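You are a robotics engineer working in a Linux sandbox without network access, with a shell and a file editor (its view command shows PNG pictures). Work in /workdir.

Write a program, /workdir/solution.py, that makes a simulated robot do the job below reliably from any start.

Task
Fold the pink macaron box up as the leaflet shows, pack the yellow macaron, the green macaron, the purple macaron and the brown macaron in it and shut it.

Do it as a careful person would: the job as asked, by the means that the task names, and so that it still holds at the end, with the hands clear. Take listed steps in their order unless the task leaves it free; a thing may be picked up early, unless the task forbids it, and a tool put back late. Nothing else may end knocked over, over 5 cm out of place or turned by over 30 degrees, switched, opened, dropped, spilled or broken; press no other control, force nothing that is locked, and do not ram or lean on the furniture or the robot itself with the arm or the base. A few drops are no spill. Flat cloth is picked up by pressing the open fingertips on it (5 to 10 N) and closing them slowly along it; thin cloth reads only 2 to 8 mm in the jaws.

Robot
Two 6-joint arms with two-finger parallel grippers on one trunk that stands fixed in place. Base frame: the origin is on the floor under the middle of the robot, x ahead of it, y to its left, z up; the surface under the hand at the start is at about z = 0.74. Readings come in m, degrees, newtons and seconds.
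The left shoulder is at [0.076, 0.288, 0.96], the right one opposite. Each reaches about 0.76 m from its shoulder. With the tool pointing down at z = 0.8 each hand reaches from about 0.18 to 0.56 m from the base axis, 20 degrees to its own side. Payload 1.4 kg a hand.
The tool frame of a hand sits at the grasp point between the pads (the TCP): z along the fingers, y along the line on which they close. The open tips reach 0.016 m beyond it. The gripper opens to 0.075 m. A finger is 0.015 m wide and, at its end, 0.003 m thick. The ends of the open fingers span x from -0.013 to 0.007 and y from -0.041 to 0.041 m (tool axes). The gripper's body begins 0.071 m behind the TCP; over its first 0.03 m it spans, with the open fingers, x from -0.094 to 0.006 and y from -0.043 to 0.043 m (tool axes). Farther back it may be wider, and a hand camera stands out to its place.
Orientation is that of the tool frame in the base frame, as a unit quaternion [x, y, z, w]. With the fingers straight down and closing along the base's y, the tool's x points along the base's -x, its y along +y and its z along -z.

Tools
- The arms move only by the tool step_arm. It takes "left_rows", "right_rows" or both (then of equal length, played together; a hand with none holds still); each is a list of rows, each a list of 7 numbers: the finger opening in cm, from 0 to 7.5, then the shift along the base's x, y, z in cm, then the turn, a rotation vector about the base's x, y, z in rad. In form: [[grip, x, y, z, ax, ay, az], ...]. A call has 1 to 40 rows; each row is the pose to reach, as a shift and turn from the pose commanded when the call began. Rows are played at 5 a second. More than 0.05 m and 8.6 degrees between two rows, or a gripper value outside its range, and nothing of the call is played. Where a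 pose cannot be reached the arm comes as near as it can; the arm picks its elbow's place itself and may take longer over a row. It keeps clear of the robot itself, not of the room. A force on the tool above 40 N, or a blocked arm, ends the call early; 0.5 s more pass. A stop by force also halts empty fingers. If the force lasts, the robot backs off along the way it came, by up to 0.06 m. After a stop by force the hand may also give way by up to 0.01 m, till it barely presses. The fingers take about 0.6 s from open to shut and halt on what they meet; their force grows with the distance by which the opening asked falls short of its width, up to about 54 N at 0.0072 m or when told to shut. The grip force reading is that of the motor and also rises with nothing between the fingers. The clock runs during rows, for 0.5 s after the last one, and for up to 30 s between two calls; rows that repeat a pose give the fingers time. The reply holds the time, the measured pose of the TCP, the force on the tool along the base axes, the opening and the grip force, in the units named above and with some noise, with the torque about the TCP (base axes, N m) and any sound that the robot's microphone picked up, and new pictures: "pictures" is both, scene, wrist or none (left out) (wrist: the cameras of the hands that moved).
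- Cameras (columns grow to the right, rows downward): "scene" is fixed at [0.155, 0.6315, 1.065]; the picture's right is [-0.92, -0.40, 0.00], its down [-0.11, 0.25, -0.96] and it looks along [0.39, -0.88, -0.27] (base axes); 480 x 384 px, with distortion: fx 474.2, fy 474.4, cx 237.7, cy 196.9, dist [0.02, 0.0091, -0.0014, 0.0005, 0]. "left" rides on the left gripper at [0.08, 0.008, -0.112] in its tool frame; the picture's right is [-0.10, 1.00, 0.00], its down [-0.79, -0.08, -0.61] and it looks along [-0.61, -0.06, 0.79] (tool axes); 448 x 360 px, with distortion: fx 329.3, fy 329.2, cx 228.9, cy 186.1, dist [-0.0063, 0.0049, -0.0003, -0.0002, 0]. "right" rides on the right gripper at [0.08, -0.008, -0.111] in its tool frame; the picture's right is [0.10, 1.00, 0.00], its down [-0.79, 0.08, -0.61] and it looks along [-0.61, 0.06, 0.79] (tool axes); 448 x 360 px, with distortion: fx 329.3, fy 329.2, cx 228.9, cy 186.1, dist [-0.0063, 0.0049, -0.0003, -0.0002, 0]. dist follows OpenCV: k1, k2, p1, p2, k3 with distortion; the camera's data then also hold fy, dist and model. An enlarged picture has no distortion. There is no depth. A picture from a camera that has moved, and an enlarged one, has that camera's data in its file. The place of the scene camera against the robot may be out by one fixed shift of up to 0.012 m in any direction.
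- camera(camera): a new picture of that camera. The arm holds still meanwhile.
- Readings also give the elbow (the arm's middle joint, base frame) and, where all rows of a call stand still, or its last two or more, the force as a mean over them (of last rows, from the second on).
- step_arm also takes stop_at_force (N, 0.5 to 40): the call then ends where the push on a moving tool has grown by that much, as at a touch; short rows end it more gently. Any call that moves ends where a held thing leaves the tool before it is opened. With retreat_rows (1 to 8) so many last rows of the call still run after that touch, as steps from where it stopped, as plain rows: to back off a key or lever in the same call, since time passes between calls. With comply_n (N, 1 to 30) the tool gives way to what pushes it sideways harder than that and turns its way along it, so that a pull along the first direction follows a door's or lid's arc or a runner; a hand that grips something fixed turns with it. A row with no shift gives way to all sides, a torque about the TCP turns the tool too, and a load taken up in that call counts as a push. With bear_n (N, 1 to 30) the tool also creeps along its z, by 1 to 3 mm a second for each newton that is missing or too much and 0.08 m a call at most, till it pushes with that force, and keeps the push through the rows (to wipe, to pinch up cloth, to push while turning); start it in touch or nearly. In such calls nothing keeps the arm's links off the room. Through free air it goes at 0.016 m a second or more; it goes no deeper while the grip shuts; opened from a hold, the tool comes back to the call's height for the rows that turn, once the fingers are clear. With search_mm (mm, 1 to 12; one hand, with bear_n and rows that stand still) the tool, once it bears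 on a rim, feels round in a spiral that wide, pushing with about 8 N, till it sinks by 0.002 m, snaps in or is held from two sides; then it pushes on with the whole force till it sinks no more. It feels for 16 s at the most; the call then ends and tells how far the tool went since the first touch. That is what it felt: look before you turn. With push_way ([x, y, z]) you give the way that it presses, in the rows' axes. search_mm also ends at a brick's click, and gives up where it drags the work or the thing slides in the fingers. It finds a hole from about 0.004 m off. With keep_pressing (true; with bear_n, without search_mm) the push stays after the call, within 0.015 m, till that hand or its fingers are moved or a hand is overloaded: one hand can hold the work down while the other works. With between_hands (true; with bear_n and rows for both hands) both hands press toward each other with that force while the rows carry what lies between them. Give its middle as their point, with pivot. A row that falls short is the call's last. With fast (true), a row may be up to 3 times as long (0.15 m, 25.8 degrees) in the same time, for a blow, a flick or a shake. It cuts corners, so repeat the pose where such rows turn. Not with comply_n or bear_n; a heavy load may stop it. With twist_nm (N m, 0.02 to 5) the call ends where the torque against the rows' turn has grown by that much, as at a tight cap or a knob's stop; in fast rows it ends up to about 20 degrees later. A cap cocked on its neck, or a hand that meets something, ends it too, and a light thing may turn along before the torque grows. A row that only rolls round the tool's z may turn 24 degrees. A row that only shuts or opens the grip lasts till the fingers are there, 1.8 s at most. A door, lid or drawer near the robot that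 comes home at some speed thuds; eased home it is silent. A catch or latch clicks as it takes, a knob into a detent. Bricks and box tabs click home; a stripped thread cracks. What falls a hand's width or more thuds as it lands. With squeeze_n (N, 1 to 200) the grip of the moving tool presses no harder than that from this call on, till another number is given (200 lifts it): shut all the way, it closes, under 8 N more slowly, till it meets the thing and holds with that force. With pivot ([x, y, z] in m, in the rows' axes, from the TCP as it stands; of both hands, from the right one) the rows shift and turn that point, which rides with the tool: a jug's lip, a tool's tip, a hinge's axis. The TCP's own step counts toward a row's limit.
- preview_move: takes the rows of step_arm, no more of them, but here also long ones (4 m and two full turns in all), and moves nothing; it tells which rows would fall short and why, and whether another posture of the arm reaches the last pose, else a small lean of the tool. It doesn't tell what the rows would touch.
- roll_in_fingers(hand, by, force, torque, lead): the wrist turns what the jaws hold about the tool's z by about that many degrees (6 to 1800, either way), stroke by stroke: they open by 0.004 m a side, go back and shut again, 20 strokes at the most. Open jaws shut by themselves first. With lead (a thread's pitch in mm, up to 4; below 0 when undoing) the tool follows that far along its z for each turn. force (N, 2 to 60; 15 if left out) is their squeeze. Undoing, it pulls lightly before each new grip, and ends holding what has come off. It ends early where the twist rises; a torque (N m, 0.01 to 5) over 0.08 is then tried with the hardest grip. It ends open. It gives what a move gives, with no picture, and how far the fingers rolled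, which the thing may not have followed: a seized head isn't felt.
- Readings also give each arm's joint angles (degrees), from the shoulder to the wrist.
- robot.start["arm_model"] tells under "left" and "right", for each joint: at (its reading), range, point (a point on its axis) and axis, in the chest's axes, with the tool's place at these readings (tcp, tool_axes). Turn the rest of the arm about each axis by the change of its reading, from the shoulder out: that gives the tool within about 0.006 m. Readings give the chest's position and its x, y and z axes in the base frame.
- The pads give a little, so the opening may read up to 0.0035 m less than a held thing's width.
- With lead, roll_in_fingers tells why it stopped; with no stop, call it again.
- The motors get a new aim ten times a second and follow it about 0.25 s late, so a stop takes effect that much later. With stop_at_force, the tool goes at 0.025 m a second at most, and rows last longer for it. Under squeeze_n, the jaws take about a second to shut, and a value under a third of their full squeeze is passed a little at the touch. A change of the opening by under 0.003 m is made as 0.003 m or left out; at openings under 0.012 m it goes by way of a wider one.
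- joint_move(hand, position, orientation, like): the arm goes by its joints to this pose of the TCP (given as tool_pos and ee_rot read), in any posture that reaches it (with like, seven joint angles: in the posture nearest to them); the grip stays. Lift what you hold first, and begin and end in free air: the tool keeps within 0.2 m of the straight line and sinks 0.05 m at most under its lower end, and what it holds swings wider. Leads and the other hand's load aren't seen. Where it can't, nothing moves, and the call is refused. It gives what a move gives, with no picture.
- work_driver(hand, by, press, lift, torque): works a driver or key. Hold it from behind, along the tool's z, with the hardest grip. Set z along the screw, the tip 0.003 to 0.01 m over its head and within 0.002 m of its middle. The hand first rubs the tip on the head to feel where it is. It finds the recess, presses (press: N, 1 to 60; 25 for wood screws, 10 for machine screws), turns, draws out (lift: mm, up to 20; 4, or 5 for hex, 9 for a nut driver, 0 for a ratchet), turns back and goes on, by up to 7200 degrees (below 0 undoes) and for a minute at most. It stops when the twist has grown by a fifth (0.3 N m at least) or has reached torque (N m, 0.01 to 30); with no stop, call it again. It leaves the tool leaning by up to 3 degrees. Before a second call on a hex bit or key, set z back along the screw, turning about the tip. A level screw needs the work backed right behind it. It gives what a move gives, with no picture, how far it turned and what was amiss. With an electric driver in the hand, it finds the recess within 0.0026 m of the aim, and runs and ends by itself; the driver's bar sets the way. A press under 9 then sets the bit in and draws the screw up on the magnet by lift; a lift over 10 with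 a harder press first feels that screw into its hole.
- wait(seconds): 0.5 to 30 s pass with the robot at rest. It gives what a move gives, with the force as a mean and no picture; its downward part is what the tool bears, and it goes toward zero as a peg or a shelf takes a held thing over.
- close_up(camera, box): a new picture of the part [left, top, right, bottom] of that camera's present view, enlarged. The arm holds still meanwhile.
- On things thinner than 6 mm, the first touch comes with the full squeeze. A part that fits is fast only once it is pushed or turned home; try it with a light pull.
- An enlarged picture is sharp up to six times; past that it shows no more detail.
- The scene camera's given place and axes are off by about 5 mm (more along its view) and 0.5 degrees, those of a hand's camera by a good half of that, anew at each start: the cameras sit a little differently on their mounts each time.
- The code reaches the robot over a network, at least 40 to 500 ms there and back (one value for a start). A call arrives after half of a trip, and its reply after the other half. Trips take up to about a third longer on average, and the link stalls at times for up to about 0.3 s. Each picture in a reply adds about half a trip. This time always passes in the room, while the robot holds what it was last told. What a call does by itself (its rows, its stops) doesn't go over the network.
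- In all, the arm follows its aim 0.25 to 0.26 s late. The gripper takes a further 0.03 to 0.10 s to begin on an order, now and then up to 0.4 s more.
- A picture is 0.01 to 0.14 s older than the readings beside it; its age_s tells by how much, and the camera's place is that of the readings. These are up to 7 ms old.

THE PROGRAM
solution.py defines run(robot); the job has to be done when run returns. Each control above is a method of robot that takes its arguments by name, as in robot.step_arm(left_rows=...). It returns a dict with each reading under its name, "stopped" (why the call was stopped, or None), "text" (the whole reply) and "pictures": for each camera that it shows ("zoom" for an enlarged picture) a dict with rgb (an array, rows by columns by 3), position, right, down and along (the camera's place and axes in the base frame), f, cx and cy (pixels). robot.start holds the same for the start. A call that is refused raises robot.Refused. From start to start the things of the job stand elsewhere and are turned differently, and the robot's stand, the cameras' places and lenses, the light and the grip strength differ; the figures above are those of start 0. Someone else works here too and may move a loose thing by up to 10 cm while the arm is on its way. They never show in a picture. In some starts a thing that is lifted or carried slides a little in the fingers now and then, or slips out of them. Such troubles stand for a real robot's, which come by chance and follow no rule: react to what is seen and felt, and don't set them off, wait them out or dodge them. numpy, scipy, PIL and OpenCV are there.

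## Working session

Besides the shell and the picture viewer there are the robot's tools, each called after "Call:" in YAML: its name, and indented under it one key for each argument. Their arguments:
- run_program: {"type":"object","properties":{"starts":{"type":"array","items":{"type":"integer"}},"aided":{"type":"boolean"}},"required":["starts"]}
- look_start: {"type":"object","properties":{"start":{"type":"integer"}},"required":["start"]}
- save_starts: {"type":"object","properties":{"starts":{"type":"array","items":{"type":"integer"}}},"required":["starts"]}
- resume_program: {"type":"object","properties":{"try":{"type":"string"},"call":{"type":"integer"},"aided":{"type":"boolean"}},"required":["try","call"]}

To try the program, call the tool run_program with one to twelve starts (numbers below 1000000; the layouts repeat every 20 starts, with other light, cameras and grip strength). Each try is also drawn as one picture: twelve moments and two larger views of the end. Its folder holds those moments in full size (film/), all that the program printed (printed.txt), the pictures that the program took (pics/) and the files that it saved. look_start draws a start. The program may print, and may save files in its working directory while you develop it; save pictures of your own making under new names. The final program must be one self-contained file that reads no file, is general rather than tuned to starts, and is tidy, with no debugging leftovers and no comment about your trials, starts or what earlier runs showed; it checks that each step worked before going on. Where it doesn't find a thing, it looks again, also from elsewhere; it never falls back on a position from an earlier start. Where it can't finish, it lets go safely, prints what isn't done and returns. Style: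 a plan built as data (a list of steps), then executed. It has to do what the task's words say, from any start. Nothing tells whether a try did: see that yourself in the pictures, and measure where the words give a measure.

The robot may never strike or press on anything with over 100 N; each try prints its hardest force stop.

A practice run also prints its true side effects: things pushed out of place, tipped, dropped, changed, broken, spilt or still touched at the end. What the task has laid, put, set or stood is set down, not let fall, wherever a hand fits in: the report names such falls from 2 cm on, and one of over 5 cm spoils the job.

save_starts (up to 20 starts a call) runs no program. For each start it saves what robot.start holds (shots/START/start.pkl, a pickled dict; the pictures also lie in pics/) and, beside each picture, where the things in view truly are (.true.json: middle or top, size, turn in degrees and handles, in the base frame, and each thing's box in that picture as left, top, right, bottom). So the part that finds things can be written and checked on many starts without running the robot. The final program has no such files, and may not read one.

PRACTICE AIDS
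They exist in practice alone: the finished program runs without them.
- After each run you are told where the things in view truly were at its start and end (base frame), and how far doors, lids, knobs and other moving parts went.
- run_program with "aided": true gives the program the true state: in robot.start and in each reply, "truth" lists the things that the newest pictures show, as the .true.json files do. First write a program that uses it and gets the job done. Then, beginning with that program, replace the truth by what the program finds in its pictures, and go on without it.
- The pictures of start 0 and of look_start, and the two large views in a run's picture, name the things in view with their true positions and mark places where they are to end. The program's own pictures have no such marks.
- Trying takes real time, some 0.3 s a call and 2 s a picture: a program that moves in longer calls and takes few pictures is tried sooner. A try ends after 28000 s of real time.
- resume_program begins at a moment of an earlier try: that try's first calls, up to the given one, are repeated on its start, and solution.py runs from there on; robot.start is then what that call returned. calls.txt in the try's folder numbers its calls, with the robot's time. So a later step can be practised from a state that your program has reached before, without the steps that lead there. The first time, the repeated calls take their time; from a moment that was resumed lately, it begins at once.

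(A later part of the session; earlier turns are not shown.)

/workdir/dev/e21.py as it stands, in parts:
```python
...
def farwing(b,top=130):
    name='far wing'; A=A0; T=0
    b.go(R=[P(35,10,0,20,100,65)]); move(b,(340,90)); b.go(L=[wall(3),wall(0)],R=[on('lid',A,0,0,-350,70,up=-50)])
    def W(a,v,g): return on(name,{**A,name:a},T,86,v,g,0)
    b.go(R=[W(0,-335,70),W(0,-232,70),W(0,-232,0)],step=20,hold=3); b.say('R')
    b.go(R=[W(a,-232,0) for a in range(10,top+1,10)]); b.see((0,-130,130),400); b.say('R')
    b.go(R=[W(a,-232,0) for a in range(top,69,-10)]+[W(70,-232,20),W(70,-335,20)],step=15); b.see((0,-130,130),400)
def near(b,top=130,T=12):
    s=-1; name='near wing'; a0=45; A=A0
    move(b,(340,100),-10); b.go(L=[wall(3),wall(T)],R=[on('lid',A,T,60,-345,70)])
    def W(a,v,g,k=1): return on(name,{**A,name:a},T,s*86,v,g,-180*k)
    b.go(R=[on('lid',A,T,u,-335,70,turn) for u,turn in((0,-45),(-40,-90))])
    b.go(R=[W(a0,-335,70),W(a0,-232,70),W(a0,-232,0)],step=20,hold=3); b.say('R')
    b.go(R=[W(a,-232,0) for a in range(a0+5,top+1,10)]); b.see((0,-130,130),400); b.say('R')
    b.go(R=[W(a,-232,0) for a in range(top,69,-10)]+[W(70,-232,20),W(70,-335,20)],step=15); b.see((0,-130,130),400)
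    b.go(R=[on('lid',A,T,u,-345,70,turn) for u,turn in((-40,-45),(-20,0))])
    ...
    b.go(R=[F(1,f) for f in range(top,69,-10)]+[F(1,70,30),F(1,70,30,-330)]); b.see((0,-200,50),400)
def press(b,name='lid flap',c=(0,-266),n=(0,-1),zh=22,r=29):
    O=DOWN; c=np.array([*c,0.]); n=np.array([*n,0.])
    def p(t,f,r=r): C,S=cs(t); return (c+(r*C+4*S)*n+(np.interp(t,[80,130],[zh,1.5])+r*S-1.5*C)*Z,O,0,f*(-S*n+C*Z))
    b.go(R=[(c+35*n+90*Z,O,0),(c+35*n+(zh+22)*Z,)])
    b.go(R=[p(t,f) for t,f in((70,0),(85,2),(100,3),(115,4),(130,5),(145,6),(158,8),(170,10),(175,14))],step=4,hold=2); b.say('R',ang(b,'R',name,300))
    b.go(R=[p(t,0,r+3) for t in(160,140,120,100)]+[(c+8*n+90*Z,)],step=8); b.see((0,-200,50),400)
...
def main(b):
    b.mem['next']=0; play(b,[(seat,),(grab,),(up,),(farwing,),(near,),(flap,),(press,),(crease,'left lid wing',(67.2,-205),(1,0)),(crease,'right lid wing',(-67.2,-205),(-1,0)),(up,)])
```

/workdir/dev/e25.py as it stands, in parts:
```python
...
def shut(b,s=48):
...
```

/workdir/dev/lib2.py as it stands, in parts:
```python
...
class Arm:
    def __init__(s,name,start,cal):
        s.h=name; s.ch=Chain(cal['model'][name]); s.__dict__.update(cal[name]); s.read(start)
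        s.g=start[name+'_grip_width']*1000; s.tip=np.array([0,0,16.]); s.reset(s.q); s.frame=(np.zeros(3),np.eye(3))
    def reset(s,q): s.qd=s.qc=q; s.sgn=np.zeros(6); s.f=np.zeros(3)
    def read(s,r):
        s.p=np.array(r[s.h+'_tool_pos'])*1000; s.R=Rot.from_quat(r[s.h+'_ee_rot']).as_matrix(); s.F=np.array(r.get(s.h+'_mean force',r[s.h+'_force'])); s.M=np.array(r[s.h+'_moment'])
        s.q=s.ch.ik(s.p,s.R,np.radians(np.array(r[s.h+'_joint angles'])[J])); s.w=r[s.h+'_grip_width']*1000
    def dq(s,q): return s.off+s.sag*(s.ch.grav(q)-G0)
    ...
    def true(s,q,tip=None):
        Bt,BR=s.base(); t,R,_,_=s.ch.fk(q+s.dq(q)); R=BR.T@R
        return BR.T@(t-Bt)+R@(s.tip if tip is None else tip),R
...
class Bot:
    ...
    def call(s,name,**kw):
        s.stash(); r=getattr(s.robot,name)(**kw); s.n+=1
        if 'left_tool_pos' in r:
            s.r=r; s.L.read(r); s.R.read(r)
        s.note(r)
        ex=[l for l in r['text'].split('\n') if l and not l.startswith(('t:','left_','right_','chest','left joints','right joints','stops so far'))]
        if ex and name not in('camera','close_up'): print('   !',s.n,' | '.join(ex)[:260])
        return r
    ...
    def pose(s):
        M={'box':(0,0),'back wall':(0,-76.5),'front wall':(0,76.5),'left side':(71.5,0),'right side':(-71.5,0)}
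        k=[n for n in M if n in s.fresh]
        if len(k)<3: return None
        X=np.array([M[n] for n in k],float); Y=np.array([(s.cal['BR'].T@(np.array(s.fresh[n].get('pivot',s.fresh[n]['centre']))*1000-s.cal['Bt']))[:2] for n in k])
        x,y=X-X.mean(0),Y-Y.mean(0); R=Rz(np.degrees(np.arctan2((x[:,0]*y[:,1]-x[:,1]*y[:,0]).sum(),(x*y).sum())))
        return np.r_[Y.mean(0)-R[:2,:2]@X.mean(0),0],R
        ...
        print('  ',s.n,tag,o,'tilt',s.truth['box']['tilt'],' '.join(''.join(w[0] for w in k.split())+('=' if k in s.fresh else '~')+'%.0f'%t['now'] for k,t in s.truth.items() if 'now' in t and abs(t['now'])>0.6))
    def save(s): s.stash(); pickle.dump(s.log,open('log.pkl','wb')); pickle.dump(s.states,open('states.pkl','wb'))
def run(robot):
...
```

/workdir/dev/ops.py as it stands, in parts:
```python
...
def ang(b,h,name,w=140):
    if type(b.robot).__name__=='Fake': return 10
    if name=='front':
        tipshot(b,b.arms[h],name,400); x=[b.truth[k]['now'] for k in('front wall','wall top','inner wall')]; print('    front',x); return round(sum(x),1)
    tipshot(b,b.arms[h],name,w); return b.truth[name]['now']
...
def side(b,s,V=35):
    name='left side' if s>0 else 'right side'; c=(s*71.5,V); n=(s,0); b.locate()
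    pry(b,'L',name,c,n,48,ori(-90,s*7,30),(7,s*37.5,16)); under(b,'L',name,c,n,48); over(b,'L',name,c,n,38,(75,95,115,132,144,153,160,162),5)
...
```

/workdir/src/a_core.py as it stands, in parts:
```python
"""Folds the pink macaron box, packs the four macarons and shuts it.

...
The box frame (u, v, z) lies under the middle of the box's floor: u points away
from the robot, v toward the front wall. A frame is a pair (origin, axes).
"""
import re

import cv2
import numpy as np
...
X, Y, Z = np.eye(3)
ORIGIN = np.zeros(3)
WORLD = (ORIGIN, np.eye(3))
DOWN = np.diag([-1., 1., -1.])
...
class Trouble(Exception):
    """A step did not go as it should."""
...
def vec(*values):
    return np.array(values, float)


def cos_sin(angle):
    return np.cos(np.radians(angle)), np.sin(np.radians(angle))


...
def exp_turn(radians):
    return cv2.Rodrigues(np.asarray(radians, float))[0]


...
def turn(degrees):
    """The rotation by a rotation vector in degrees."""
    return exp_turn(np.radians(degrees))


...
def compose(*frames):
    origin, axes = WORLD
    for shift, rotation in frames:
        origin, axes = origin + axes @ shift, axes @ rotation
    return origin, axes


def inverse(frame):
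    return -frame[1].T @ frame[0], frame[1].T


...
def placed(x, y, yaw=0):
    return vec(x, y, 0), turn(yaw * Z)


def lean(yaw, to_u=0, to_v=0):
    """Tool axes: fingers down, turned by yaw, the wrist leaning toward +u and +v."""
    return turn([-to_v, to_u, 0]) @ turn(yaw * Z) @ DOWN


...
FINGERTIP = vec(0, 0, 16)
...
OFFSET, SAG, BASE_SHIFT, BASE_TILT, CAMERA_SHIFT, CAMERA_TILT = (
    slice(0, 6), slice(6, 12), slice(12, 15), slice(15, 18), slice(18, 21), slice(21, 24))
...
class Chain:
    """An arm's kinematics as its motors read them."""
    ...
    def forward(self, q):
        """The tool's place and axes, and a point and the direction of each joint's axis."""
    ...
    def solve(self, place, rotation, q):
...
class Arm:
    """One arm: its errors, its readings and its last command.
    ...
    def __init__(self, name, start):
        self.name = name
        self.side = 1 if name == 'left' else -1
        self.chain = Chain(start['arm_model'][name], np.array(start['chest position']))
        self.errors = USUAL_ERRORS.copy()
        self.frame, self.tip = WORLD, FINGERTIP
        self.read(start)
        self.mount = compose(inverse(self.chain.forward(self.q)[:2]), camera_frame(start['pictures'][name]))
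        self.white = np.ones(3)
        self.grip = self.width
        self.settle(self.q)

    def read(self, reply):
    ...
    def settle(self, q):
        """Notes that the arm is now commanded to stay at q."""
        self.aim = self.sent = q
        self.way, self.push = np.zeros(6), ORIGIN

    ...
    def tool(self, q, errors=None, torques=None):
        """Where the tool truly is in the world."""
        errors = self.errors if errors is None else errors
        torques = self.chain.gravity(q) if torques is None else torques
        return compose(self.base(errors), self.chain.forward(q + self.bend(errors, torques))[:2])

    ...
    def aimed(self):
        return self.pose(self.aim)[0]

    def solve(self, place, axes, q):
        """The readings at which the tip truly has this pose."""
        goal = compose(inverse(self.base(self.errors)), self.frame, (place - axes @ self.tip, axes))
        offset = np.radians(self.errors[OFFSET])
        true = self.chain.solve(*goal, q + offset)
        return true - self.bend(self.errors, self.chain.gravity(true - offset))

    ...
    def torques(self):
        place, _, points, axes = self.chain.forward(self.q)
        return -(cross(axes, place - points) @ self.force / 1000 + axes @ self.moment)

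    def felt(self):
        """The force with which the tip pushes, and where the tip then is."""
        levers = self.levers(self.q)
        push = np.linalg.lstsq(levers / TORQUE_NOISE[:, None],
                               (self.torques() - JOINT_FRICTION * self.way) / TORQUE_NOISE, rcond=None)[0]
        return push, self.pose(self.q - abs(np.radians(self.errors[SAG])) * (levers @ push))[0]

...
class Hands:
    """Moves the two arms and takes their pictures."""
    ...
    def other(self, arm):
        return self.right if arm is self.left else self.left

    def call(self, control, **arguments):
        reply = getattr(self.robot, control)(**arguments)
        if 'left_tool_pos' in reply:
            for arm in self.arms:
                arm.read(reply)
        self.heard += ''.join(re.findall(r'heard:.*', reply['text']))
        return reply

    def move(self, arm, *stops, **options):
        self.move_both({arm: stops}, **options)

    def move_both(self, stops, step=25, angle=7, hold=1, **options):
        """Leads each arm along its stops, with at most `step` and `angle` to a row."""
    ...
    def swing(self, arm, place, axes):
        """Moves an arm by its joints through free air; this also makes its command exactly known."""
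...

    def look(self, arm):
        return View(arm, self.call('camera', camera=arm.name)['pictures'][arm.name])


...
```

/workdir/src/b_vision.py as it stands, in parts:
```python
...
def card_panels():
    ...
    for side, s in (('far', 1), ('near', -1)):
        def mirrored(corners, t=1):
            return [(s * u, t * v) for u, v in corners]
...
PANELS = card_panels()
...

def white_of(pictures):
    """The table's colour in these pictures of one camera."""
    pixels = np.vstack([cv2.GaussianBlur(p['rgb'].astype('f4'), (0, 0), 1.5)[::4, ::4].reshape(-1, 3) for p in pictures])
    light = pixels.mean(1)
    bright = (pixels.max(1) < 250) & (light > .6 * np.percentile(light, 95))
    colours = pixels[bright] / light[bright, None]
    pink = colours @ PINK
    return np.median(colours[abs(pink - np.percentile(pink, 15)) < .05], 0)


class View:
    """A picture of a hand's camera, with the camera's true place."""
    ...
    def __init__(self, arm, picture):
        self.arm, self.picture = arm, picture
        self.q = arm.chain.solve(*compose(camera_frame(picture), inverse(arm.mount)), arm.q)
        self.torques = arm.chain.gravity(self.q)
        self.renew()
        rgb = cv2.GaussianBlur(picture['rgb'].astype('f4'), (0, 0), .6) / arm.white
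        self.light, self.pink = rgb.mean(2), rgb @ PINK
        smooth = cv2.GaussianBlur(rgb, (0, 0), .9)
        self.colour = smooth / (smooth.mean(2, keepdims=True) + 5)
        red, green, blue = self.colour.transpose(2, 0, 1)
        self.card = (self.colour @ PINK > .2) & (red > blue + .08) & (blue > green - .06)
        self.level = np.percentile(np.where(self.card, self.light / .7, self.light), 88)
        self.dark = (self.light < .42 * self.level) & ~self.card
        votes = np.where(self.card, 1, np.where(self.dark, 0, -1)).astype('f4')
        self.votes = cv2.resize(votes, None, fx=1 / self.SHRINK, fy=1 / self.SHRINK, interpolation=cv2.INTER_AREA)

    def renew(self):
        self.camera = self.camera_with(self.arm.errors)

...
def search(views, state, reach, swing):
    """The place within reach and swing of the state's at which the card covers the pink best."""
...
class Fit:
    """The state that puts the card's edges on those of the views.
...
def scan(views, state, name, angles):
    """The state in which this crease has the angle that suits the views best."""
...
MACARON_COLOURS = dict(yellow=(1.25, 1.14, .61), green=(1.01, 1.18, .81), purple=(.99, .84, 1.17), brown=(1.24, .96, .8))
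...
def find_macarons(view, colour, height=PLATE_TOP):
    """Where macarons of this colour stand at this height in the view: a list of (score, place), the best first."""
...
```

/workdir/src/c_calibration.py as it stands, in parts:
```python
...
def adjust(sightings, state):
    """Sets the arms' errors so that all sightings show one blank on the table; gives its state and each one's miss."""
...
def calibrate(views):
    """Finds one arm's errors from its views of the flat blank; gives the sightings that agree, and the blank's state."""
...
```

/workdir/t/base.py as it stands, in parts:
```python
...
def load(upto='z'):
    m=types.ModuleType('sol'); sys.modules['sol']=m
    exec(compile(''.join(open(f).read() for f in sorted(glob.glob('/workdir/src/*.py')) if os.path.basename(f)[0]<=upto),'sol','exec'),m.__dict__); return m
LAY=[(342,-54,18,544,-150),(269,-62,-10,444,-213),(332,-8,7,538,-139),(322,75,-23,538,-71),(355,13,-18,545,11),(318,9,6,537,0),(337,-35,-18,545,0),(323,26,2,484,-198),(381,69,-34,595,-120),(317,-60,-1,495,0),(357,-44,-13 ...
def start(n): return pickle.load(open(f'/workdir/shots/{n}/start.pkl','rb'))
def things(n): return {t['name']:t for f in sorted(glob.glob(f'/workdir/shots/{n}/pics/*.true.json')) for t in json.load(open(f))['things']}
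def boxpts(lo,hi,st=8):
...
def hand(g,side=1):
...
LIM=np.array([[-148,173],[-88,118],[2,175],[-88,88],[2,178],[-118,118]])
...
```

```bash
cd /workdir; cat > src/d_job.py <<'E'


# ---------------------------------------------------------------- what the robot knows

# Poses for the left hand (x, y, z, yaw, lean to x, lean to y); the right hand's are their mirror images.
HOME = (300, 240, 180, 0, 0, 0)
SURVEY = [(280, 160, 160, 0, 0, 30), (290, 180, 100, 0, 10, 50), (300, 40, 140, 30, 20, 55), (265, 140, 90, -30, 0, 10),
          (310, 100, 90, -60, 20, 10), (330, 120, 70, -60, 0, 50), (275, 100, 70, -90, 10, 50),
          (340, 170, 140, -90, 20, 30), (380, 180, 80, -120, -20, 20), (340, 170, 150, -120, 0, -20)]
ALONG, ACROSS = (0, 120, 130, -90, 0, 10), (-20, 115, 125, 0, 5, 12)
SIDES = {'far': 1, 'near': -1}
MACARONS = list(MACARON_COLOURS)


def mirrored(arm, pose):
    u, v, z, yaw, to_u, to_v = pose
    return vec(u, arm.side * v, z), lean(arm.side * yaw, to_u, arm.side * to_v)


class Job:
    """The hands, the box as last seen, the macarons' places and the hand that pins the card."""

    def __init__(self, robot):
        self.hands = Hands(robot)
        self.left, self.right = self.arms = self.hands.arms
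        self.move, self.move_both = self.hands.move, self.hands.move_both
        self.box, self.macarons, self.packed, self.plate = {}, {}, {}, None
        self.holder = None

    def use(self, frame):
        for arm in self.arms:
            arm.frame = frame

    def believe(self, **changes):
        """Notes a change of the box, and takes its place on the table as the hands' frame."""
        self.box.update(changes)
        self.use(placed(self.box['x'], self.box['y'], self.box['yaw']))

    def angle(self, *creases):
        return sum(self.box.get(name, 0) for name in creases)

    def rise(self, arm, height=95):
        """Takes the push off a hand and lifts it straight up."""
        arm.tip = FINGERTIP
        place = arm.aimed()
        self.move(arm, (place,), (place + 3 * Z,), (vec(*place[:2], max(place[2] + 3, height)),), step=15)

    def park(self, arm, pose=ALONG):
        self.rise(arm)
        self.move(arm, (*mirrored(arm, pose), 75), step=40, angle=8)
        if self.holder is arm:
            self.holder = None

    def observe(self, arms, scans=None, doubts=None):
        """Looks at the box. `scans` gives the range of each crease that may be anywhere, `doubts` how far others may be off."""
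        scans = scans or {}
        views = [self.hands.look(arm) for arm in arms]
        spreads = {**dict(x=6, y=6, yaw=3, z=1, roll=.4, pitch=.4), **{name: 6 for name in self.box if name in PANELS}, **(doubts or {})}
        for reach in (12, 120):
            state = search(views, self.box, reach, reach / 3)
            state = Fit(views, state, {key: spreads[key] for key in POSE_SPREADS}, (12, 6)).state
            for name, (low, high) in scans.items():
                state = scan(views, state, name, np.arange(low, high + 1, 4))
            fit = Fit(views, state, {**spreads, **dict.fromkeys(scans, 6)}, (6, 4, 3))
            if fit.count > 40 and fit.share > .5:
                self.believe(**{key: value for key, value in fit.state.items() if key not in ('z', 'roll', 'pitch')})
                return fit
        raise Trouble('the box was not seen')

    def inspect(self, arm, pose, scans=None, doubts=None):
        self.park(arm, pose)
        return self.observe([arm], scans, doubts)

    def touch(self, arm, place):
        """Lowers the tip from this place till it bears on something; gives that height."""
        self.move(arm, (place + 2 * Z,), step=6)
        self.move(arm, (place,), step=1)
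        free = min(arm.torques()[1], .5)
        for _ in range(12):
            place = place - 1.2 * Z
            self.move(arm, (place,), step=1, hold=2)
            if arm.torques()[1] > free + 1.5:
                return arm.at()[2]
        raise Trouble('nothing was felt under the finger')

    def track(self, arm, stops):
        """Leads the tip through stops one by one, making up for how far the load has bent the arm."""
        extra = ORIGIN
        for place, *rest in stops:
            self.move(arm, (place + extra, *rest), step=3)
            extra = np.clip(extra + .8 * (place - arm.felt()[1]), -vec(30, 30, 6), vec(30, 30, 6))


# ---------------------------------------------------------------- getting ready

def survey(job):
    """Learns the arms' errors from views of the flat blank, and finds the blank and the macarons."""
    job.use(WORLD)
    for arm in job.arms:
        job.hands.swing(arm, *mirrored(arm, HOME))
    views, sightings = [], []
    for arm in job.arms:
        pictures = []
        for pose in SURVEY:
            job.move(arm, (*mirrored(arm, pose), 75), step=45, angle=8, hold=2)
            pictures.append(job.hands.picture(arm))
        job.move(arm, mirrored(arm, HOME), step=45, angle=8)
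        arm.white = white_of(pictures[:5])
        views += [View(arm, picture, arm.solve(*mirrored(arm, pose), arm.q)) for picture, pose in zip(pictures, SURVEY)]
        agreeing, state = calibrate(views[-len(SURVEY):])
        if len(agreeing) < len(SURVEY) - 2:
            raise Trouble('the views of the blank do not agree')
        sightings += agreeing
    state, _ = adjust(sightings, state)
    if max(abs(arm.errors[BASE_SHIFT]).max() for arm in job.arms) > 22:
        raise Trouble('the two hands saw the blank in different places')
    for view in views:
        view.renew()
    job.macarons = row_of_macarons(views)
    if len(job.macarons) < 2:
        raise Trouble('the macarons were not seen')
    job.plate = min(place[0] for place in job.macarons.values()) - 35
    job.believe(**state)


def row_of_macarons(views):
    """Each macaron's place, as most views have it; things of its colour far from the others do not count."""
    found = {colour: [entry for view in views for entry in find_macarons(view, colour)] for colour in MACARONS}
    every = [place for entries in found.values() for _, place in entries]
    places = {}
    for colour, entries in found.items():
        near = [(score, place) for score, place in entries
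                if (abs(place - np.median(every, 0))[:2] < (110, 240)).all()]
        groups = [[(score, place) for score, place in near if np.linalg.norm(place - centre) < 12] for _, centre in near]
        if groups:
            best = max(groups, key=lambda group: sum(score for score, _ in group))
            places[colour] = np.median([place for _, place in best], 0)
    return places


def work_range(job, side):
    """The span of x in which the box has room for work on this side, and the best x within it."""
    low, high = job.plate - 178, job.plate - 136
    if side == 'near':
        low, high = min(max(low, 345), job.plate - 85), job.plate - 77
    return low, high, np.clip(np.clip(job.plate - 155, 354, 400), low + 5, high - 6)


def drag(job, x, y):
    """Slides the card to this place, square to the robot, under a finger of each hand."""
    spots = {job.left: vec(0, 35, 0), job.right: vec(20, -195, 0)}
    for arm in job.arms:
        job.park(arm)
    job.move_both({arm: [(spot + 90 * Z, lean(-90 * arm.side, 0, 15 * arm.side), 0), (spot + 20 * Z,)] for arm, spot in spots.items()})
    spots = {arm: spot + job.touch(arm, spot + 8 * Z) * Z for arm, spot in spots.items()}
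    job.move_both({arm: [(spot, None, None, -6 * Z)] for arm, spot in spots.items()})
    first, last = vec(job.box['x'], job.box['y'], job.box['yaw']), vec(x, y, 0)
    job.use(WORLD)
    stops = {arm: [] for arm in spots}
    for arm, spot in spots.items():
        path = [compose(placed(*first + (last - first) * k), (spot, lean(-90 * arm.side, 0, 15 * arm.side))) for k in np.linspace(0, 1, 25)]
        way = path[-1][0] - path[0][0]
        stops[arm] = [(*pose, None, 2.5 * way / max(np.linalg.norm(way), 10) - 6 * Z) for pose in path[1:]]
    job.move_both(stops, hold=3)
    job.move_both({arm: [(arm.felt()[1] * (1, 1, 0) + spot[2] * Z,)] for arm, spot in spots.items()})
    job.believe(x=x, y=y, yaw=0)
    for arm in job.arms:
        job.park(arm)
    job.observe(job.arms)


def pin(job, holder):
    """Presses the box's floor on the table with one hand."""
    worker = job.hands.other(holder)
    job.park(worker)
    job.park(holder)
    spot = vec(-12, 20 * holder.side, 0)
    job.move(holder, (spot + 90 * Z, lean(0, -12, 28 * holder.side), 0), (spot + 25 * Z,))
    job.holder = holder
    job.move(holder, (spot + job.touch(holder, spot + 8 * Z) * Z, None, None, -26 * Z))
    job.observe([worker])


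def station(job, worker, side):
    """Brings the box to where this side can be worked on, and pins it with the other hand."""
    low, high, best = work_range(job, side)
    for _ in range(4):
        if low <= job.box['x'] <= high and abs(job.box['y'] - 20) < 25 and abs(job.box['yaw']) < 5:
            break
        drag(job, best, 20)
    if job.holder is not job.hands.other(worker):
        pin(job, job.hands.other(worker))
E
cat > src/e_tray.py <<'E'


# ---------------------------------------------------------------- the sides and their ears

class Crease:
    """A crease on the table, seen in the plane of the finger that folds it."""

    def __init__(self, u, v, outward):
        self.centre, self.outward = vec(u, v, 0), vec(*outward, 0)

    def point(self, out, up):
        return self.centre + out * self.outward + up * Z

    def push(self, inward, up):
        return up * Z - inward * self.outward

    def behind(self, angle, radius, force=0):
        """A stop on the outer face of the flap when it stands at this angle."""
        c, s = cos_sin(angle)
        return self.point(radius * c + 1.5 * s, 1.5 + radius * s - 1.5 * c), None, None, self.push(force * s, force * c)


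def reach_table(job, arm, crease, width, axes):
    """Sets the tip down just outside a flap's edge, and takes the height felt there as the crease's."""
    job.move(arm, (crease.point(width + 7, 85), axes, 75), (crease.point(width + 7, 25),))
    crease.centre[2] = job.touch(arm, crease.point(width + 5, 6))


def pry(job, arm, crease, width, angle):
    """Lifts a flat flap by the friction of the pad on its edge, so far that a gap stays under it."""
    height = 2
    for out, force in ((5, 0), (2, 0), (-1, 0), (-1, 1.5), (-1, 3)):
        for _ in range(3):
            job.move(arm, (crease.point(width + out, height), None, None, crease.push(force, 0)), step=1.5)
            miss = arm.at()[2] - crease.centre[2] - 2
            height -= .6 * miss
            if abs(miss) < .7:
                break
    job.move(arm, (crease.point(width - 1, height - 3), None, None, crease.push(3, 0)), step=1, hold=2)

    def arc(z, force=16):
        s = z / width
        c = np.sqrt(1 - s * s)
        return crease.point((width - 1) * c, z), None, None, crease.push(force * c, np.interp(z, [0, 14], [-3, 4]) - force * s)

    top, pinned = width * cos_sin(angle)[1], job.holder.aimed()
    job.move_both({arm: [arc(0)], job.holder: [(pinned, None, None, crease.push(-7.2, -29))]}, hold=2)
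    job.move(arm, *map(arc, np.r_[np.arange(.4, 6, .4), np.arange(6, top, 1.2)]), step=3)
    job.move_both({arm: [arc(top, 0), (crease.point(width + 13, width / 2),), (crease.point(width + 9, 4),)],
                   job.holder: [(pinned, None, None, -29 * Z)]}, step=6)


def fold_side(job, side):
    """Gets under a side and folds it well past upright, since it springs back."""
    arm, s = job.right, SIDES[side]
    station(job, arm, side)
    crease = Crease(71.5 * s, 35 * arm.side, (s, 0))
    arm.tip = vec(7, 37.5 * s * arm.side, 16)
    reach_table(job, arm, crease, 48, lean(-90 * arm.side, 7 * s, 30 * arm.side))
    if job.angle(side) < 7:
        pry(job, arm, crease, 48, 34)
    job.move(arm, (crease.point(52, 2.5),), step=6)
    job.move(arm, (crease.point(45.5, 2.5), None, None, crease.push(4.8, 0)), step=2)
    stops = []
    for angle, depth, force in ((15, 6, 7.2), (22, 7, 8), (30, 8, 8), (42, 10, 8), (58, 12, 6.4)):
        stops.append((crease.behind(angle, 48)[0] - depth * crease.push(-.12, 1), None, None,
                      crease.push(force, .3 * force * cos_sin(angle)[0])))
    job.move(arm, *stops, step=3)
    angles = (75, 95, 115, 132, 144, 153, 160, 162)
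    job.track(arm, [crease.behind(angle, 38, np.interp(angle, [130, 150], [5, 8])) for angle in angles])
    job.move(arm, *(crease.behind(angle, 40) for angle in angles[:0:-1]), (crease.point(12, 80),), step=8)
    job.believe(**{side: 90, f'{side} front ear': -35, f'{side} back ear': -35})
    job.inspect(arm, ALONG, {side: (0, 104), f'{side} back ear': (-48, 8), f'{side} front ear': (-48, 8)})


def fold_ear(job, side, end):
    """Sweeps an ear round with one pad, then pinches it flat against its side."""
    arm, s, name = job.left if end == 'front' else job.right, SIDES[side], f'{side} {end} ear'
    t = arm.side
    station(job, arm, side)

    def sweep(angle, z=None, force=2):
        cos, sin = cos_sin(angle)
        along, outside = vec(-s * sin, t * cos, 0), vec(s * cos, t * sin, 0)
        opening = np.interp(angle, [-30, 30], [60, 30])
        axes = turn(s * t * np.interp(angle, [-10, 30], [0, 38]) * Z) @ lean(-90 * t, 8 * s, 28 * t)
        pad = vec(71.5 * s, 73 * t, z or np.interp(angle, [40, 70], [12, 30])) + 50 * along + 2 * outside
        return pad - s * t * opening / 2 * axes[:, 1], axes, opening, -force * outside

    def jaws(inner, outer, v, z=33, force=0):
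        return vec(s * (inner + outer) / 2, t * v, z), lean(-90 * t, 0, 28 * t), outer - inner, -t * force * Y

    job.rise(arm)
    job.move(arm, sweep(-55, 90, 0), sweep(-55, force=0))
    job.move(arm, *map(sweep, range(-45, 76, 15)), step=5)
    job.move(arm, sweep(45, 32, 0), sweep(30, 70, 0), jaws(62, 92, 125, 70), jaws(62, 92, 125), step=12)
    job.move(arm, jaws(48, 88, 112, force=1), jaws(35, 86, 95, force=2), jaws(33, 86, 78, force=2), step=5)
    job.move(arm, jaws(33, 83, 64, force=2), jaws(37, 77, 53, force=2), jaws(47, 72, 46, force=1), step=4, hold=3)
    job.move(arm, jaws(12, 72, 46), jaws(12, 72, 52, 75), step=8)
    job.believe(**{name: 85})
    job.inspect(arm, ALONG, {side: (70, 100), name: (-40, 110)})


def square_side(job, side):
    """Pushes a side that leans out back to upright."""
    arm, s = job.left, SIDES[side]
    station(job, arm, 'near')
    job.rise(arm)
    arm.tip = vec(0, 30 * s, 16)
    job.move(arm, (vec(92 * s, 40, 100), lean(-90, 0, 28), 60), (vec(92 * s, 40, 36),), (vec(80 * s, 40, 36),),
             (vec(72 * s, 40, 36), None, None, -3 * s * X), step=10, hold=3)
    job.move(arm, (vec(80 * s, 40, 36),), (vec(92 * s, 40, 36),), step=6)
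    job.believe(**{side: 89})
    job.inspect(arm, ALONG, {side: (70, 100)})


# ---------------------------------------------------------------- the double front wall

FRONT = ('front', 'ridge', 'inner')


def raise_front(job):
    """Gets under the end of the front strip and stands the strip up."""
    arm = job.left
    station(job, arm, 'near')
    crease = Crease(0, 127, (0, 1))
    arm.tip = vec(7, 37.5, 16)
    reach_table(job, arm, crease, 49, lean(0, -10, 7))
    if job.angle(*FRONT) < 8:
        pry(job, arm, crease, 49, 52)

    def under(angle, radius, depth, force):
        c, s = cos_sin(angle)
        return crease.point(radius * c - 50.5, radius * s - depth), None, None, crease.push(force, .3 * force * c)

    job.move(arm, (crease.point(53, 2.5),), step=6)
    job.move(arm, (crease.point(46, 2.5), None, None, crease.push(3, 0)), step=2)
    job.move(arm, under(12, 98, 7, 4), under(25, 96, 10, 4), under(45, 94, 13, 4), under(65, 93, 14, 3.5),
             under(80, 93, 14, 3), under(90, 93, 14, 3), step=3)
    job.move(arm, under(75, 93, 14, 0), under(60, 93, 14, 0), (vec(0, 150, 90),), (vec(0, 150, 110),), step=10)
    job.believe(front=35, ridge=5, inner=5)
    job.inspect(arm, ACROSS, {'front': (0, 70), 'inner': (0, 50)})


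def crease_ridge(job):
    """Takes the strip just above the wall's top and bends it there, which makes the wall's top fold first later on."""
    arm = job.left
    station(job, arm, 'near')

    def jaws(inner, outer, z=52, force=0):
        return vec(-4, (inner + outer) / 2, z), DOWN, outer - inner, -force * Y

    def bent(wall, strip, force=0, opening=0, reach=3):
        (c, s), (cos, sin) = cos_sin(wall), cos_sin(strip)
        return vec(-4, 76.5 + 48.1 * c + reach * cos, 1.5 + 48.1 * s + reach * sin), lean(0, 0, 90 - strip), opening, force * vec(0, s, -c)

    job.rise(arm, 105)
    job.move(arm, jaws(105, 170, 105))
    job.move(arm, jaws(105, 170), jaws(85, 125, force=2), jaws(70, 90, force=3), jaws(66, 78, force=4), step=8)
    job.move(arm, bent(90, 90, -3, reach=2.5), hold=3)
    job.move(arm, *(bent(*stop) for stop in ((80, 92, 1), (70, 94, 2), (60, 96, 4), (45, 100, 5), (30, 104, 6),
                                             (15, 108, 7), (2, 112, 9), (0, 118, 12))), step=5, hold=3)
    job.move(arm, bent(10, 100), bent(30, 100), bent(50, 115), bent(28, 95), bent(28, 95, 0, 25), bent(28, 95, 0, 25, 65), step=6)
    job.believe(front=30, ridge=55, inner=10)
    job.inspect(arm, ACROSS, {'front': (0, 70), 'ridge': (0, 90), 'inner': (0, 50)})


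def roll_front(job):
    """Rolls the inner wall over between the fingers, pinches the double wall and presses its tabs into their slots."""
    arm = job.left
    station(job, arm, 'near')

    def tips(inner, outer, push=(0, 0)):
        across = vec(*outer) - inner
        return (vec(0, *(across / 2 + inner)), lean(0, 0, -np.degrees(np.arctan2(across[1], across[0]))),
                np.linalg.norm(across), vec(0, *push))

    job.rise(arm, 105)
    job.move(arm, tips((135, 120), (165, 85)))
    job.move(arm, tips((125, 88), (150, 30)), tips((105, 80), (125, 14)), tips((85, 88), (112, 25), (-1, 2)),
             tips((65, 88), (96, 36), (-3, 1)), step=7)
    job.move(arm, tips((50, 78), (80, 41), (-4, 0)), tips((45, 60), (80, 41), (-2.5, -2)), tips((44, 42), (80, 40), (-1, -4)),
             tips((48, 28), (79, 28), (-1, -4)), tips((53, 12), (79, 12), (-1, -2)), step=4, angle=5)
    job.move(arm, (vec(0, 72, 13), None, 0, 4 * Z), hold=6, squeeze_n=200)
    job.move(arm, (vec(0, 73, 13), None, 0, -4 * Z), hold=3, squeeze_n=12)
    for z, force in ((12, 10), (11, 16), (10, 22)):
        job.move(arm, (vec(0, 73, z), None, 0, -force * Z), step=1, hold=3)
    job.move(arm, (vec(0, 73, 11), None, 14, -3 * Z), (vec(0, 73, 12), None, 28), (vec(0, 73, 75),), step=8, squeeze_n=200)
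    job.believe(front=90, ridge=82, inner=98)
    job.inspect(arm, ACROSS, {'front': (20, 100), 'ridge': (50, 100), 'inner': (20, 110)})


def seat_front(job):
    """Presses the top of the double wall flat, which sinks the tabs fully."""
    arm = job.left
    job.park(job.right)
    job.inspect(arm, ALONG)
    arm.tip = vec(-2, 0, 16)
    job.move(arm, (vec(0, 68, 90), lean(-90, 0, -17), 0), (vec(0, 67, 58),))
    job.move(arm, *((vec(0, 67, z), None, None, force * vec(0, -.22, -1)) for z, force in ((54, 3), (54, 12), (53, 20), (52, 25))),
             step=1, hold=2)
    job.move(arm, (vec(0, 69, 52),), (vec(0, 69, 75),), step=8)
    job.believe(front=90, ridge=92, inner=88)
    job.inspect(arm, ACROSS, {'front': (20, 100), 'inner': (20, 110)})
E
cat > src/y_plan.py <<'E'


# ---------------------------------------------------------------- the plan

Step = namedtuple('Step', 'name action arguments done tries')


def stands(creases, low, high=180):
    """A check that these creases together are folded so far."""
    return lambda job: low <= job.angle(*creases) <= high


def build_plan():
    plan = [Step('find the blank and the macarons', survey, (), lambda job: bool(job.box), 3)]
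    plan += [Step(f'fold the {side} side up', fold_side, (side,), stands([side], 75), 4) for side in SIDES]
    plan += [Step(f'fold the {side} {end} ear in', fold_ear, (side, end), stands([f'{side} {end} ear'], 65), 3)
             for side, end in (('near', 'back'), ('far', 'back'), ('far', 'front'), ('near', 'front'))]
    plan += [Step(f'set the {side} side upright', square_side, (side,), stands([side], 87), 2) for side in SIDES]
    plan += [Step('raise the front wall', raise_front, (), stands(['front'], 20), 4),
             Step('crease the top of the front wall', crease_ridge, (), stands(['ridge'], 35), 2),
             Step('roll the inner wall into its slots', roll_front, (), stands(FRONT, 255, 285), 3),
             Step('seat the front wall', seat_front, (), stands(['ridge'], 85), 1)]
    return plan


def perform(job, step):
    """Tries a step till its check holds; says whether it does."""
    for _ in range(step.tries):
        if step.done(job):
            break
        try:
            step.action(job, *step.arguments)
        except (Trouble, job.hands.robot.Refused) as trouble:
            print(f'{step.name}: {trouble}')
            return False
    return step.done(job)


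def run(robot):
    job, plan = Job(robot), build_plan()
    for number, step in enumerate(plan):
        if not perform(job, step):
            print('Not done: ' + '; '.join(step.name for step in plan[number:]))
            return
    print('The box is folded, packed and shut.')
E
python3 - <<'E'
s=open('src/a_core.py').read()
s=s.replace("import re\n","import re\nfrom collections import namedtuple\n")
s=s.replace("""    def look(self, arm):
        return View(arm, self.call('camera', camera=arm.name)['pictures'][arm.name])""","""    def picture(self, arm):
        return dict(self.call('camera', camera=arm.name)['pictures'][arm.name], q=arm.q)

    def look(self, arm):
        return View(arm, self.picture(arm))""")
open('src/a_core.py','w').write(s)
s=open('src/b_vision.py').read()
s=s.replace("inverse(arm.mount)), arm.q)","inverse(arm.mount)), picture['q'])").replace("def mirrored(corners, t=1)","def flipped(corners, t=1)").replace("mirrored(","flipped(")
open('src/b_vision.py','w').write(s)
s=open('src/d_job.py').read()
s=s.replace("[View(arm, picture, arm.solve(*mirrored(arm, pose), arm.q)) for picture, pose in zip(pictures, SURVEY)]","[View(arm, picture) for picture in pictures]")
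open('src/d_job.py','w').write(s)
E
cat > t/harness.py <<'E'


# ======== dev harness
import pickle as _pk, copy as _copy, time as _time, traceback as _tb
np.set_printoptions(precision=1,suppress=True,linewidth=200)
class _D: n=0; truth={}; fresh=set(); pics=[]; obs=[]; states={}; out=None; job=None; macs=[]; film=[]; t=0
_TN={'left side':'far','right side':'near','left front ear':'far front ear','right front ear':'near front ear','left back ear':'far back ear','right back ear':'near back ear','front wall':'front','wall top':'ridge','inner wall':'inner','back wall':'back','lid':'lid','lid flap':'flap','left lid wing':'far wing','right lid wing':'near wing'}
def _ab(k): return ''.join(w[0] for w in k.split()) if ' ' in k else k[:3]
def _log(*a): print(_D.n,*a,file=_D.out,flush=True)
def _truth(r):
    if r.get('truth') is None: return
    _D.macs=[np.array(t['centre'])*1000-[0,0,740] for t in r['truth'] if t['name']=='macaron']
    for t in r['truth']:
        k=t['name'].replace('pink macaron box','').strip()
        if k in _TN: _D.truth[_TN[k]]=t['now']; _D.fresh.add(_TN[k])
        if t['name']=='pink macaron box': _D.truth.update(x=t['centre'][0]*1000,y=t['centre'][1]*1000,yaw=t['yaw']%360-180,tilt=t['tilt']); _D.fresh|={'x','y','yaw'}
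def _tr(): return ' '.join('%s%s%.0f'%(_ab(k),'=' if k in _D.fresh else '~',v) for k,v in _D.truth.items() if abs(v)>.6)
_call=Hands.call
def _spy(self,control,**kw):
    r=_call(self,control,**kw); _D.n+=1; _D.t=r.get('t',_D.t)
    if r.get('pictures'): _truth(r)
    ex=[l for l in r['text'].split('\n') if l and not l.startswith(('t:','left_','right_','chest','left joints','right joints','stops so far'))]
    if ex and control not in('camera','close_up'): _log('   !',' | '.join(ex)[:300])
    return r
Hands.call=_spy
def _film(hands):
    c=hands.scene; f=hands.left.frame; d=(f[0]+f[1]@vec(*FILM[1])+[0,0,740])/1000-c['position']; z=d@c['along']; u=c['cx']+c['f']*(d@c['right'])/z; v=c['cy']+c['f']*(d@c['down'])/z
    w=min(480,FILM[2]/1000*c['f']/z); h=w*.8; u=np.clip(u,w/2,480-w/2); v=np.clip(v,h/2,384-h/2); _D.fresh=set()
    if FILM[0]=='scene': p=hands.call('close_up',camera='scene',box=[int(x) for x in(u-w/2,v-h/2,u+w/2,v+h/2)])['pictures']['zoom']
    else: p=hands.call('camera',camera=FILM[0])['pictures'][FILM[0]]
    _D.film.append((_D.n,cv2.resize(p['rgb'],(480,384),interpolation=cv2.INTER_AREA))); _log('   film',len(_D.film)-1,_tr())
_mv=Hands.move_both
def _move(self,stops,**kw):
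    import sys; f=sys._getframe(1)
    while f.f_code.co_name in('move','move_both'): f=f.f_back
    try: _mv(self,stops,**kw)
    finally:
        for a in stops:
            p,at=a.felt(); _log('  ',f.f_code.co_name,a.name[0],'aim',a.aimed(),'off',at-a.aimed(),'felt',p,'ff',a.push+0,'w%.0f T%.1f'%(a.width,a.torques()[1]))
    if FILM and f.f_code.co_name in FILM[3]: _film(self)
Hands.move_both=_move
_pic=Hands.picture
def _picture(self,arm):
    p=_pic(self,arm); _D.pics.append(dict(p,arm=arm.name,n=_D.n)); return p
Hands.picture=_picture
_obs=Job.observe
def _observe(self,arms,*a,**kw):
    _D.fresh=set(); before=dict(self.box); k=len(_D.pics); fit=None; t=_time.process_time()
    try: fit=_obs(self,arms,*a,**kw); return fit
    finally:
        _D.obs.append(dict(n=_D.n,pics=list(range(k,len(_D.pics))),before=before,args=a,kw=kw,after=dict(self.box),truth=dict(_D.truth),fresh=set(_D.fresh),step=_D.step))
        _log('OBS',len(_D.obs)-1,fit and '%d %.2f'%(fit.count,fit.share),' '.join('%s=%.0f%s'%(_ab(k),v,'(%.0f)'%_D.truth[k] if k in _D.fresh else '') for k,v in self.box.items() if k in('x','y','yaw') or abs(v)>1 or abs(_D.truth.get(k,0))>1),'%.0fs'%(_time.process_time()-t))
        if TRUST:
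            self.believe(**{k:v for k,v in _D.truth.items() if k in _D.fresh and k in PANELS and (k in self.box or abs(v)>2)})
Job.observe=_observe
_AK=('errors','mount','white','aim','sent','way','push','grip','tip','frame')
def _stash(job,i):
    d={k:v for k,v in vars(job).items() if k not in('hands','left','right','arms','move','move_both','holder')}
    _D.states[i]=_copy.deepcopy(dict(n=_D.n,i=i,job=d,holder=job.holder and job.holder.name,arms={a.name:dict({k:getattr(a,k) for k in _AK},chain=vars(a.chain)) for a in job.arms},truth=_D.truth,scene=job.hands.scene))
def _restore(job,st):
    vars(job).update(st['job']); _D.n=st['n']; _D.truth=st['truth']; job.hands.scene=st['scene']
    for a in job.arms: d=dict(st['arms'][a.name]); vars(a.chain).update(d.pop('chain')); vars(a).update(d); a.read(job.hands.robot.start0)
    job.holder={a.name:a for a in job.arms}.get(st['holder'])
def run(robot):
    _D.out=open('log.txt','w'); st=_pk.loads(STATE) if STATE else None; first=0
    class P:
        def __getattr__(s,k): return getattr(robot,k)
    r=P(); r.start0=robot.start
    if st: r.start=dict(START0)
    job=_D.job=Job(r); job.hands.scene={k:v for k,v in r.start['pictures']['scene'].items() if k!='rgb'}; _truth(robot.start)
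    if st: _restore(job,st); first=st['i']
    plan=build_plan(); res=[]
    try:
        for i,step in list(enumerate(plan))[first:LAST]:
            _stash(job,i); _D.step=step.name; _log('==',i,step.name,'t=%.0f'%_D.t); tries=[0]
            def action(*a,step=step): tries[0]+=1; _log('-- try',tries[0]); return step.action(*a)
            ok=perform(job,step._replace(action=action)); res.append('%d%s'%(i,'' if tries[0]==1 else 'x%d'%tries[0]))
            if not ok: print('FAILED',i,step.name); break
        else: _stash(job,i+1)
    except Exception: print(_tb.format_exc()[-700:])
    finally:
        print(' '.join(r for r in res if 'x' in r),'|',_tr()); _log('END',_tr())
        _pk.dump(dict(pics=_D.pics,obs=_D.obs,film=_D.film,start={k:v for k,v in r.start.items()},arms={a.name:{k:getattr(a,k) for k in _AK} for a in job.arms}),open('log.pkl','wb')); _pk.dump(_D.states,open('states.pkl','wb'))
E
cat > t/mk.py <<'E'
"mk.py [res=RUN_START:step] [last=N] [trust=1] [film=cam,u,v,z,size,fn,fn..] [final=1]"
import sys,glob,pickle
o=dict(a.split('=') for a in sys.argv[1:]); src=''.join(open(f).read() for f in sorted(glob.glob('/workdir/src/*.py')))
if not o.get('final'):
    st=s0=None
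    if 'res' in o:
        r,i=o['res'].split(':'); d=f'/workdir/runs/{r}/'; z=pickle.load(open(d+'states.pkl','rb'))[int(i)]; st=pickle.dumps(z); print('resume',r,'call',z['n'])
        s0=pickle.load(open(d+'log.pkl','rb'))['start']; s0={k:v for k,v in s0.items() if k not in('text','truth')}; s0['pictures']={c:{k:v for k,v in p.items() if k!='rgb'} for c,p in s0['pictures'].items()}
    f=o.get('film'); f=f and f.split(','); f=f and (f[0],[float(x) for x in f[1:4]],float(f[4]),f[5:])
    src+=open('/workdir/t/harness.py').read()+f"STATE={st!r}\nSTART0=_pk.loads({pickle.dumps(s0)!r})\nLAST={o.get('last')}\nTRUST={o.get('trust',0)}\nFILM={f!r}\n"+(open(o['extra']).read() if 'extra' in o else '')
open('/workdir/solution.py','w').write(src)
E
cat > t/dry.py <<'E'
"dry.py layout.. : kinematic margins per step"
from base import *
from scipy.spatial import cKDTree
S=load(); Rot=S.Rotation; J=S.JOINTS
class Fake:
    class Refused(Exception): pass
    def __init__(s,n):
        s.start=start(n); s.ch={h:S.Chain(s.start['arm_model'][h],np.array(s.start['chest position'])) for h in('left','right')}; s.q={h:c.rest.copy() for h,c in s.ch.items()}; s.g={h:75 for h in s.ch}; s.bad={}; s.n=0
    def reply(s):
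        r=dict(text='',stopped=None)
        for h,c in s.ch.items():
            t,R=c.forward(s.q[h])[:2]; r.update({h+'_tool_pos':t/1000,h+'_ee_rot':Rot.from_matrix(R).as_quat(),h+'_force':[0,0,0],h+'_moment':[0,0,0],h+'_joint angles':np.insert(np.degrees(s.q[h]),2,0),h+'_grip_width':s.g[h]/1000,h+'_grasp_force':0})
        return r
    def check(s,miss):
        C={};Lk={};o={'reach':5.5-miss}
        def put(k,v): o[k]=min(o.get(k,999),v)
        for a in s.job.arms:
            h=a.name; q=s.q[h]; t,R,P,A=s.ch[h].forward(q); X,nf=hand(s.g[h],a.side); W=X@R.T+t
            put('plat'+h[0],np.hypot(np.maximum(W[:,0]-146,0),np.maximum(W[:,2]-844,0)).min()-20)
            l=[P[2],P[3],t+R@[-42.5,0,-167],t+R@[-42.5,0,-131]]; Lk[h]=np.vstack([x+(y-x)*np.linspace(0,1,12)[:,None] for x,y in zip(l,l[1:])])
            t,R=a.tool(a.aim if 0 else q); C[h]=W=X@R.T+t; put('low'+h[0],W[nf:,2].min()-15)
            m=np.minimum(np.degrees(q)-LIM[:,0],LIM[:,1]-np.degrees(q)); put('J%d'%(m.argmin()+1)+h[0],m.min()-3); put('elbow'+h[0],160-np.degrees(q[2]))
            put('leaf'+h[0],(s.job.plate+75+.3*W[:,2]-W[:,0])[W[:,2]<230].min(initial=99)-3)
        o['hands']=cKDTree(C['left']).query(C['right'])[0].min()-8; o['links']=np.linalg.norm(Lk['left'][:,None]-Lk['right'],axis=2).min()-142
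        f=sys._getframe()
        while f.f_code.co_name not in('move_both',): f=f.f_back
        while f.f_code.co_name in('move','move_both','track','touch'): f=f.f_back
        for k,v in o.items():
            if v<min(5,s.bad.get(k,(99,))[0]): s.bad[k]=(int(np.floor(v)),f.f_code.co_name+':%d'%(f.f_lineno-f.f_code.co_firstlineno))
    def step_arm(s,**kw):
        s.n+=1; T0={h:c.forward(s.q[h])[:2] for h,c in s.ch.items()}; n=max(len(kw.get(h+'_rows',[])) for h in s.ch); last=None
        for i in range(n):
            miss=0
            for h,c in s.ch.items():
                if h+'_rows' in kw:
                    r=np.array(kw[h+'_rows'][i]); p=T0[h][0]+r[1:4]*10; s.q[h]=c.solve(p,S.exp_turn(r[4:])@T0[h][1],s.q[h]); s.g[h]=r[0]*10
            qq=np.r_[s.q['left'],s.q['right']]
            if last is None or i==n-1 or abs(qq-last).max()>.05: s.check(0); last=qq
        return s.reply()
    def __getattr__(s,k):
        def f(**kw): s.n+=1; return s.reply()
        return f
def dry(n,only=None):
    f=Fake(n); job=f.job=S.Job(f); x,y,yaw,mx,my=LAY[n]; job.plate=mx-35
    ys=sorted(t['centre'][1]*1000 for g in glob.glob(f'/workdir/shots/{n}/pics/*.true.json') for t in json.load(open(g))['things'] if t['name']=='macaron')
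    job.macarons={c:S.vec(mx,ys[-1]-80*i,6) for i,c in enumerate(S.MACARONS)}
    S.Job.observe=lambda *a,**k:None
    def touch(self,arm,p): self.move(arm,(p-5*S.Z,)); return p[2]-5
    S.Job.touch=touch; S.Arm.felt=lambda a:(a.push,a.aimed()); S.Arm.at=lambda a:a.aimed()
    if os.path.exists('/workdir/t/dry_extra.py'): exec(open('/workdir/t/dry_extra.py').read(),dict(S=S,np=np,job=job))
    for a in job.arms: f.q[a.name]=q=a.solve(*S.mirrored(a,S.HOME),a.q); a.q=q; a.settle(q)
    job.believe(x=x,y=y,yaw=yaw); out=[]
    for i,st in list(enumerate(S.build_plan()))[1:]:
        if only and i>=only[1]: break
        f.bad={}
        if only and i<only[0]:
            if i==only[0]-1: job.believe(x=S.work_range(job,'near')[2],y=20,yaw=0,back=36*(i>13),lid=10*(i>13))
            continue
        try: st.action(job,*st.arguments)
        except S.Trouble as e: out.append(f'{i} TROUBLE {e}')
        if f.bad: out.append(f'{i} {st.action.__name__} '+' '.join(f'{k}={v[0]}@{v[1]}' for k,v in f.bad.items()))
    print('LAYOUT',n,LAY[n][:4],'calls',f.n,*out,sep='\n  ' if 0 else ' | ')
only=[tuple(map(int,a.split('-'))) for a in sys.argv[1:] if '-' in a]
for n in sys.argv[1:]:
    if '-' not in n: dry(int(n),only and only[0])
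E
cd t; (python3 dry.py 2 8 & python3 dry.py 7 16; wait) 2>&1 | tail -12
```

```text
LAYOUT | 2 | (332, -8, 7, 538) | calls | 172 | 12 seat_front links=-76@seat_front:7 hands=-8@park:2
LAYOUT | 8 | (381, 69, -34, 595) | calls | 172 | 12 seat_front links=-75@seat_front:7 hands=-7@seat_front:6
LAYOUT | 7 | (323, 26, 2, 484) | calls | 235 | 1 fold_side platl=-8@pry:20 | 2 fold_side platl=-6@rise:4 | 4 fold_ear platl=-6@pin:8 | 5 fold_ear platl=-4@rise:4 platr=-6@pin:8 | 6 fold_ear platr=-6@rise:4 | 12 seat_front links=-76@seat_front:7 hands=-8@park:2
LAYOUT | 16 | (229, 154, 5, 436) | calls | 235 | 1 fold_side elbowl=4@drag:6 platl=-20@pin:6 | 2 fold_side platl=-20@rise:4 platr=-12@pry:20 | 3 fold_ear platl=3@rise:4 platr=2@fold_ear:18 | 4 fold_ear platl=-20@pin:6 | 5 fold_ear platl=-20@rise:4 platr=-20@pin:6 | 6 fold_ear platr=-20@rise:4 elbowl=0@fold_ear:18 platl=2@fold_ear:18 | 9 raise_front platr=3@pry:20 | 10 crease_ridge platr=3@rise:4 | 11 roll_front platr=3@rise:4 | 12 seat_front links=-78@seat_front:7 hands=-8@park:2
```

```bash
cd /workdir; python3 - <<'E'
s=open('src/d_job.py').read()
s=s.replace("ALONG, ACROSS = (0, 120, 130, -90, 0, 10), (-20, 115, 125, 0, 5, 12)","ALONG, ACROSS, ASIDE = (0, 120, 130, -90, 0, 10), (-20, 115, 125, 0, 5, 12), (0, 210, 150, 0, 0, 12)")
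s=s.replace("""    spot = vec(-12, 20 * holder.side, 0)
    job.move(holder, (spot + 90 * Z, lean(0, -12, 28 * holder.side), 0), (spot + 25 * Z,))""","""    spot, axes = mirrored(holder, (-12, 20, 0, 0, -12, 28) if job.box['x'] > 325 else (-24, 20, 0, 0, 0, 28))
    job.move(holder, (spot + 90 * Z, axes, 0), (spot + 25 * Z,))""")
open('src/d_job.py','w').write(s)
s=open('src/e_tray.py').read()
s=s.replace("job.park(job.right)\n","job.park(job.right, ASIDE)\n")
open('src/e_tray.py','w').write(s)
E
sed -i "s/sep='\\\\n  ' if 0 else ' | '/sep=' '/; s/out.append(f'{i} {st/out.append(f'| {i} {st/" t/dry.py; cd t; (python3 dry.py 2 & python3 dry.py 7; wait) 2>&1 | tail -12; python3 mk.py trust=1
```

```text
LAYOUT 2 (332, -8, 7, 538) calls 172
LAYOUT 7 (323, 26, 2, 484) calls 235
```

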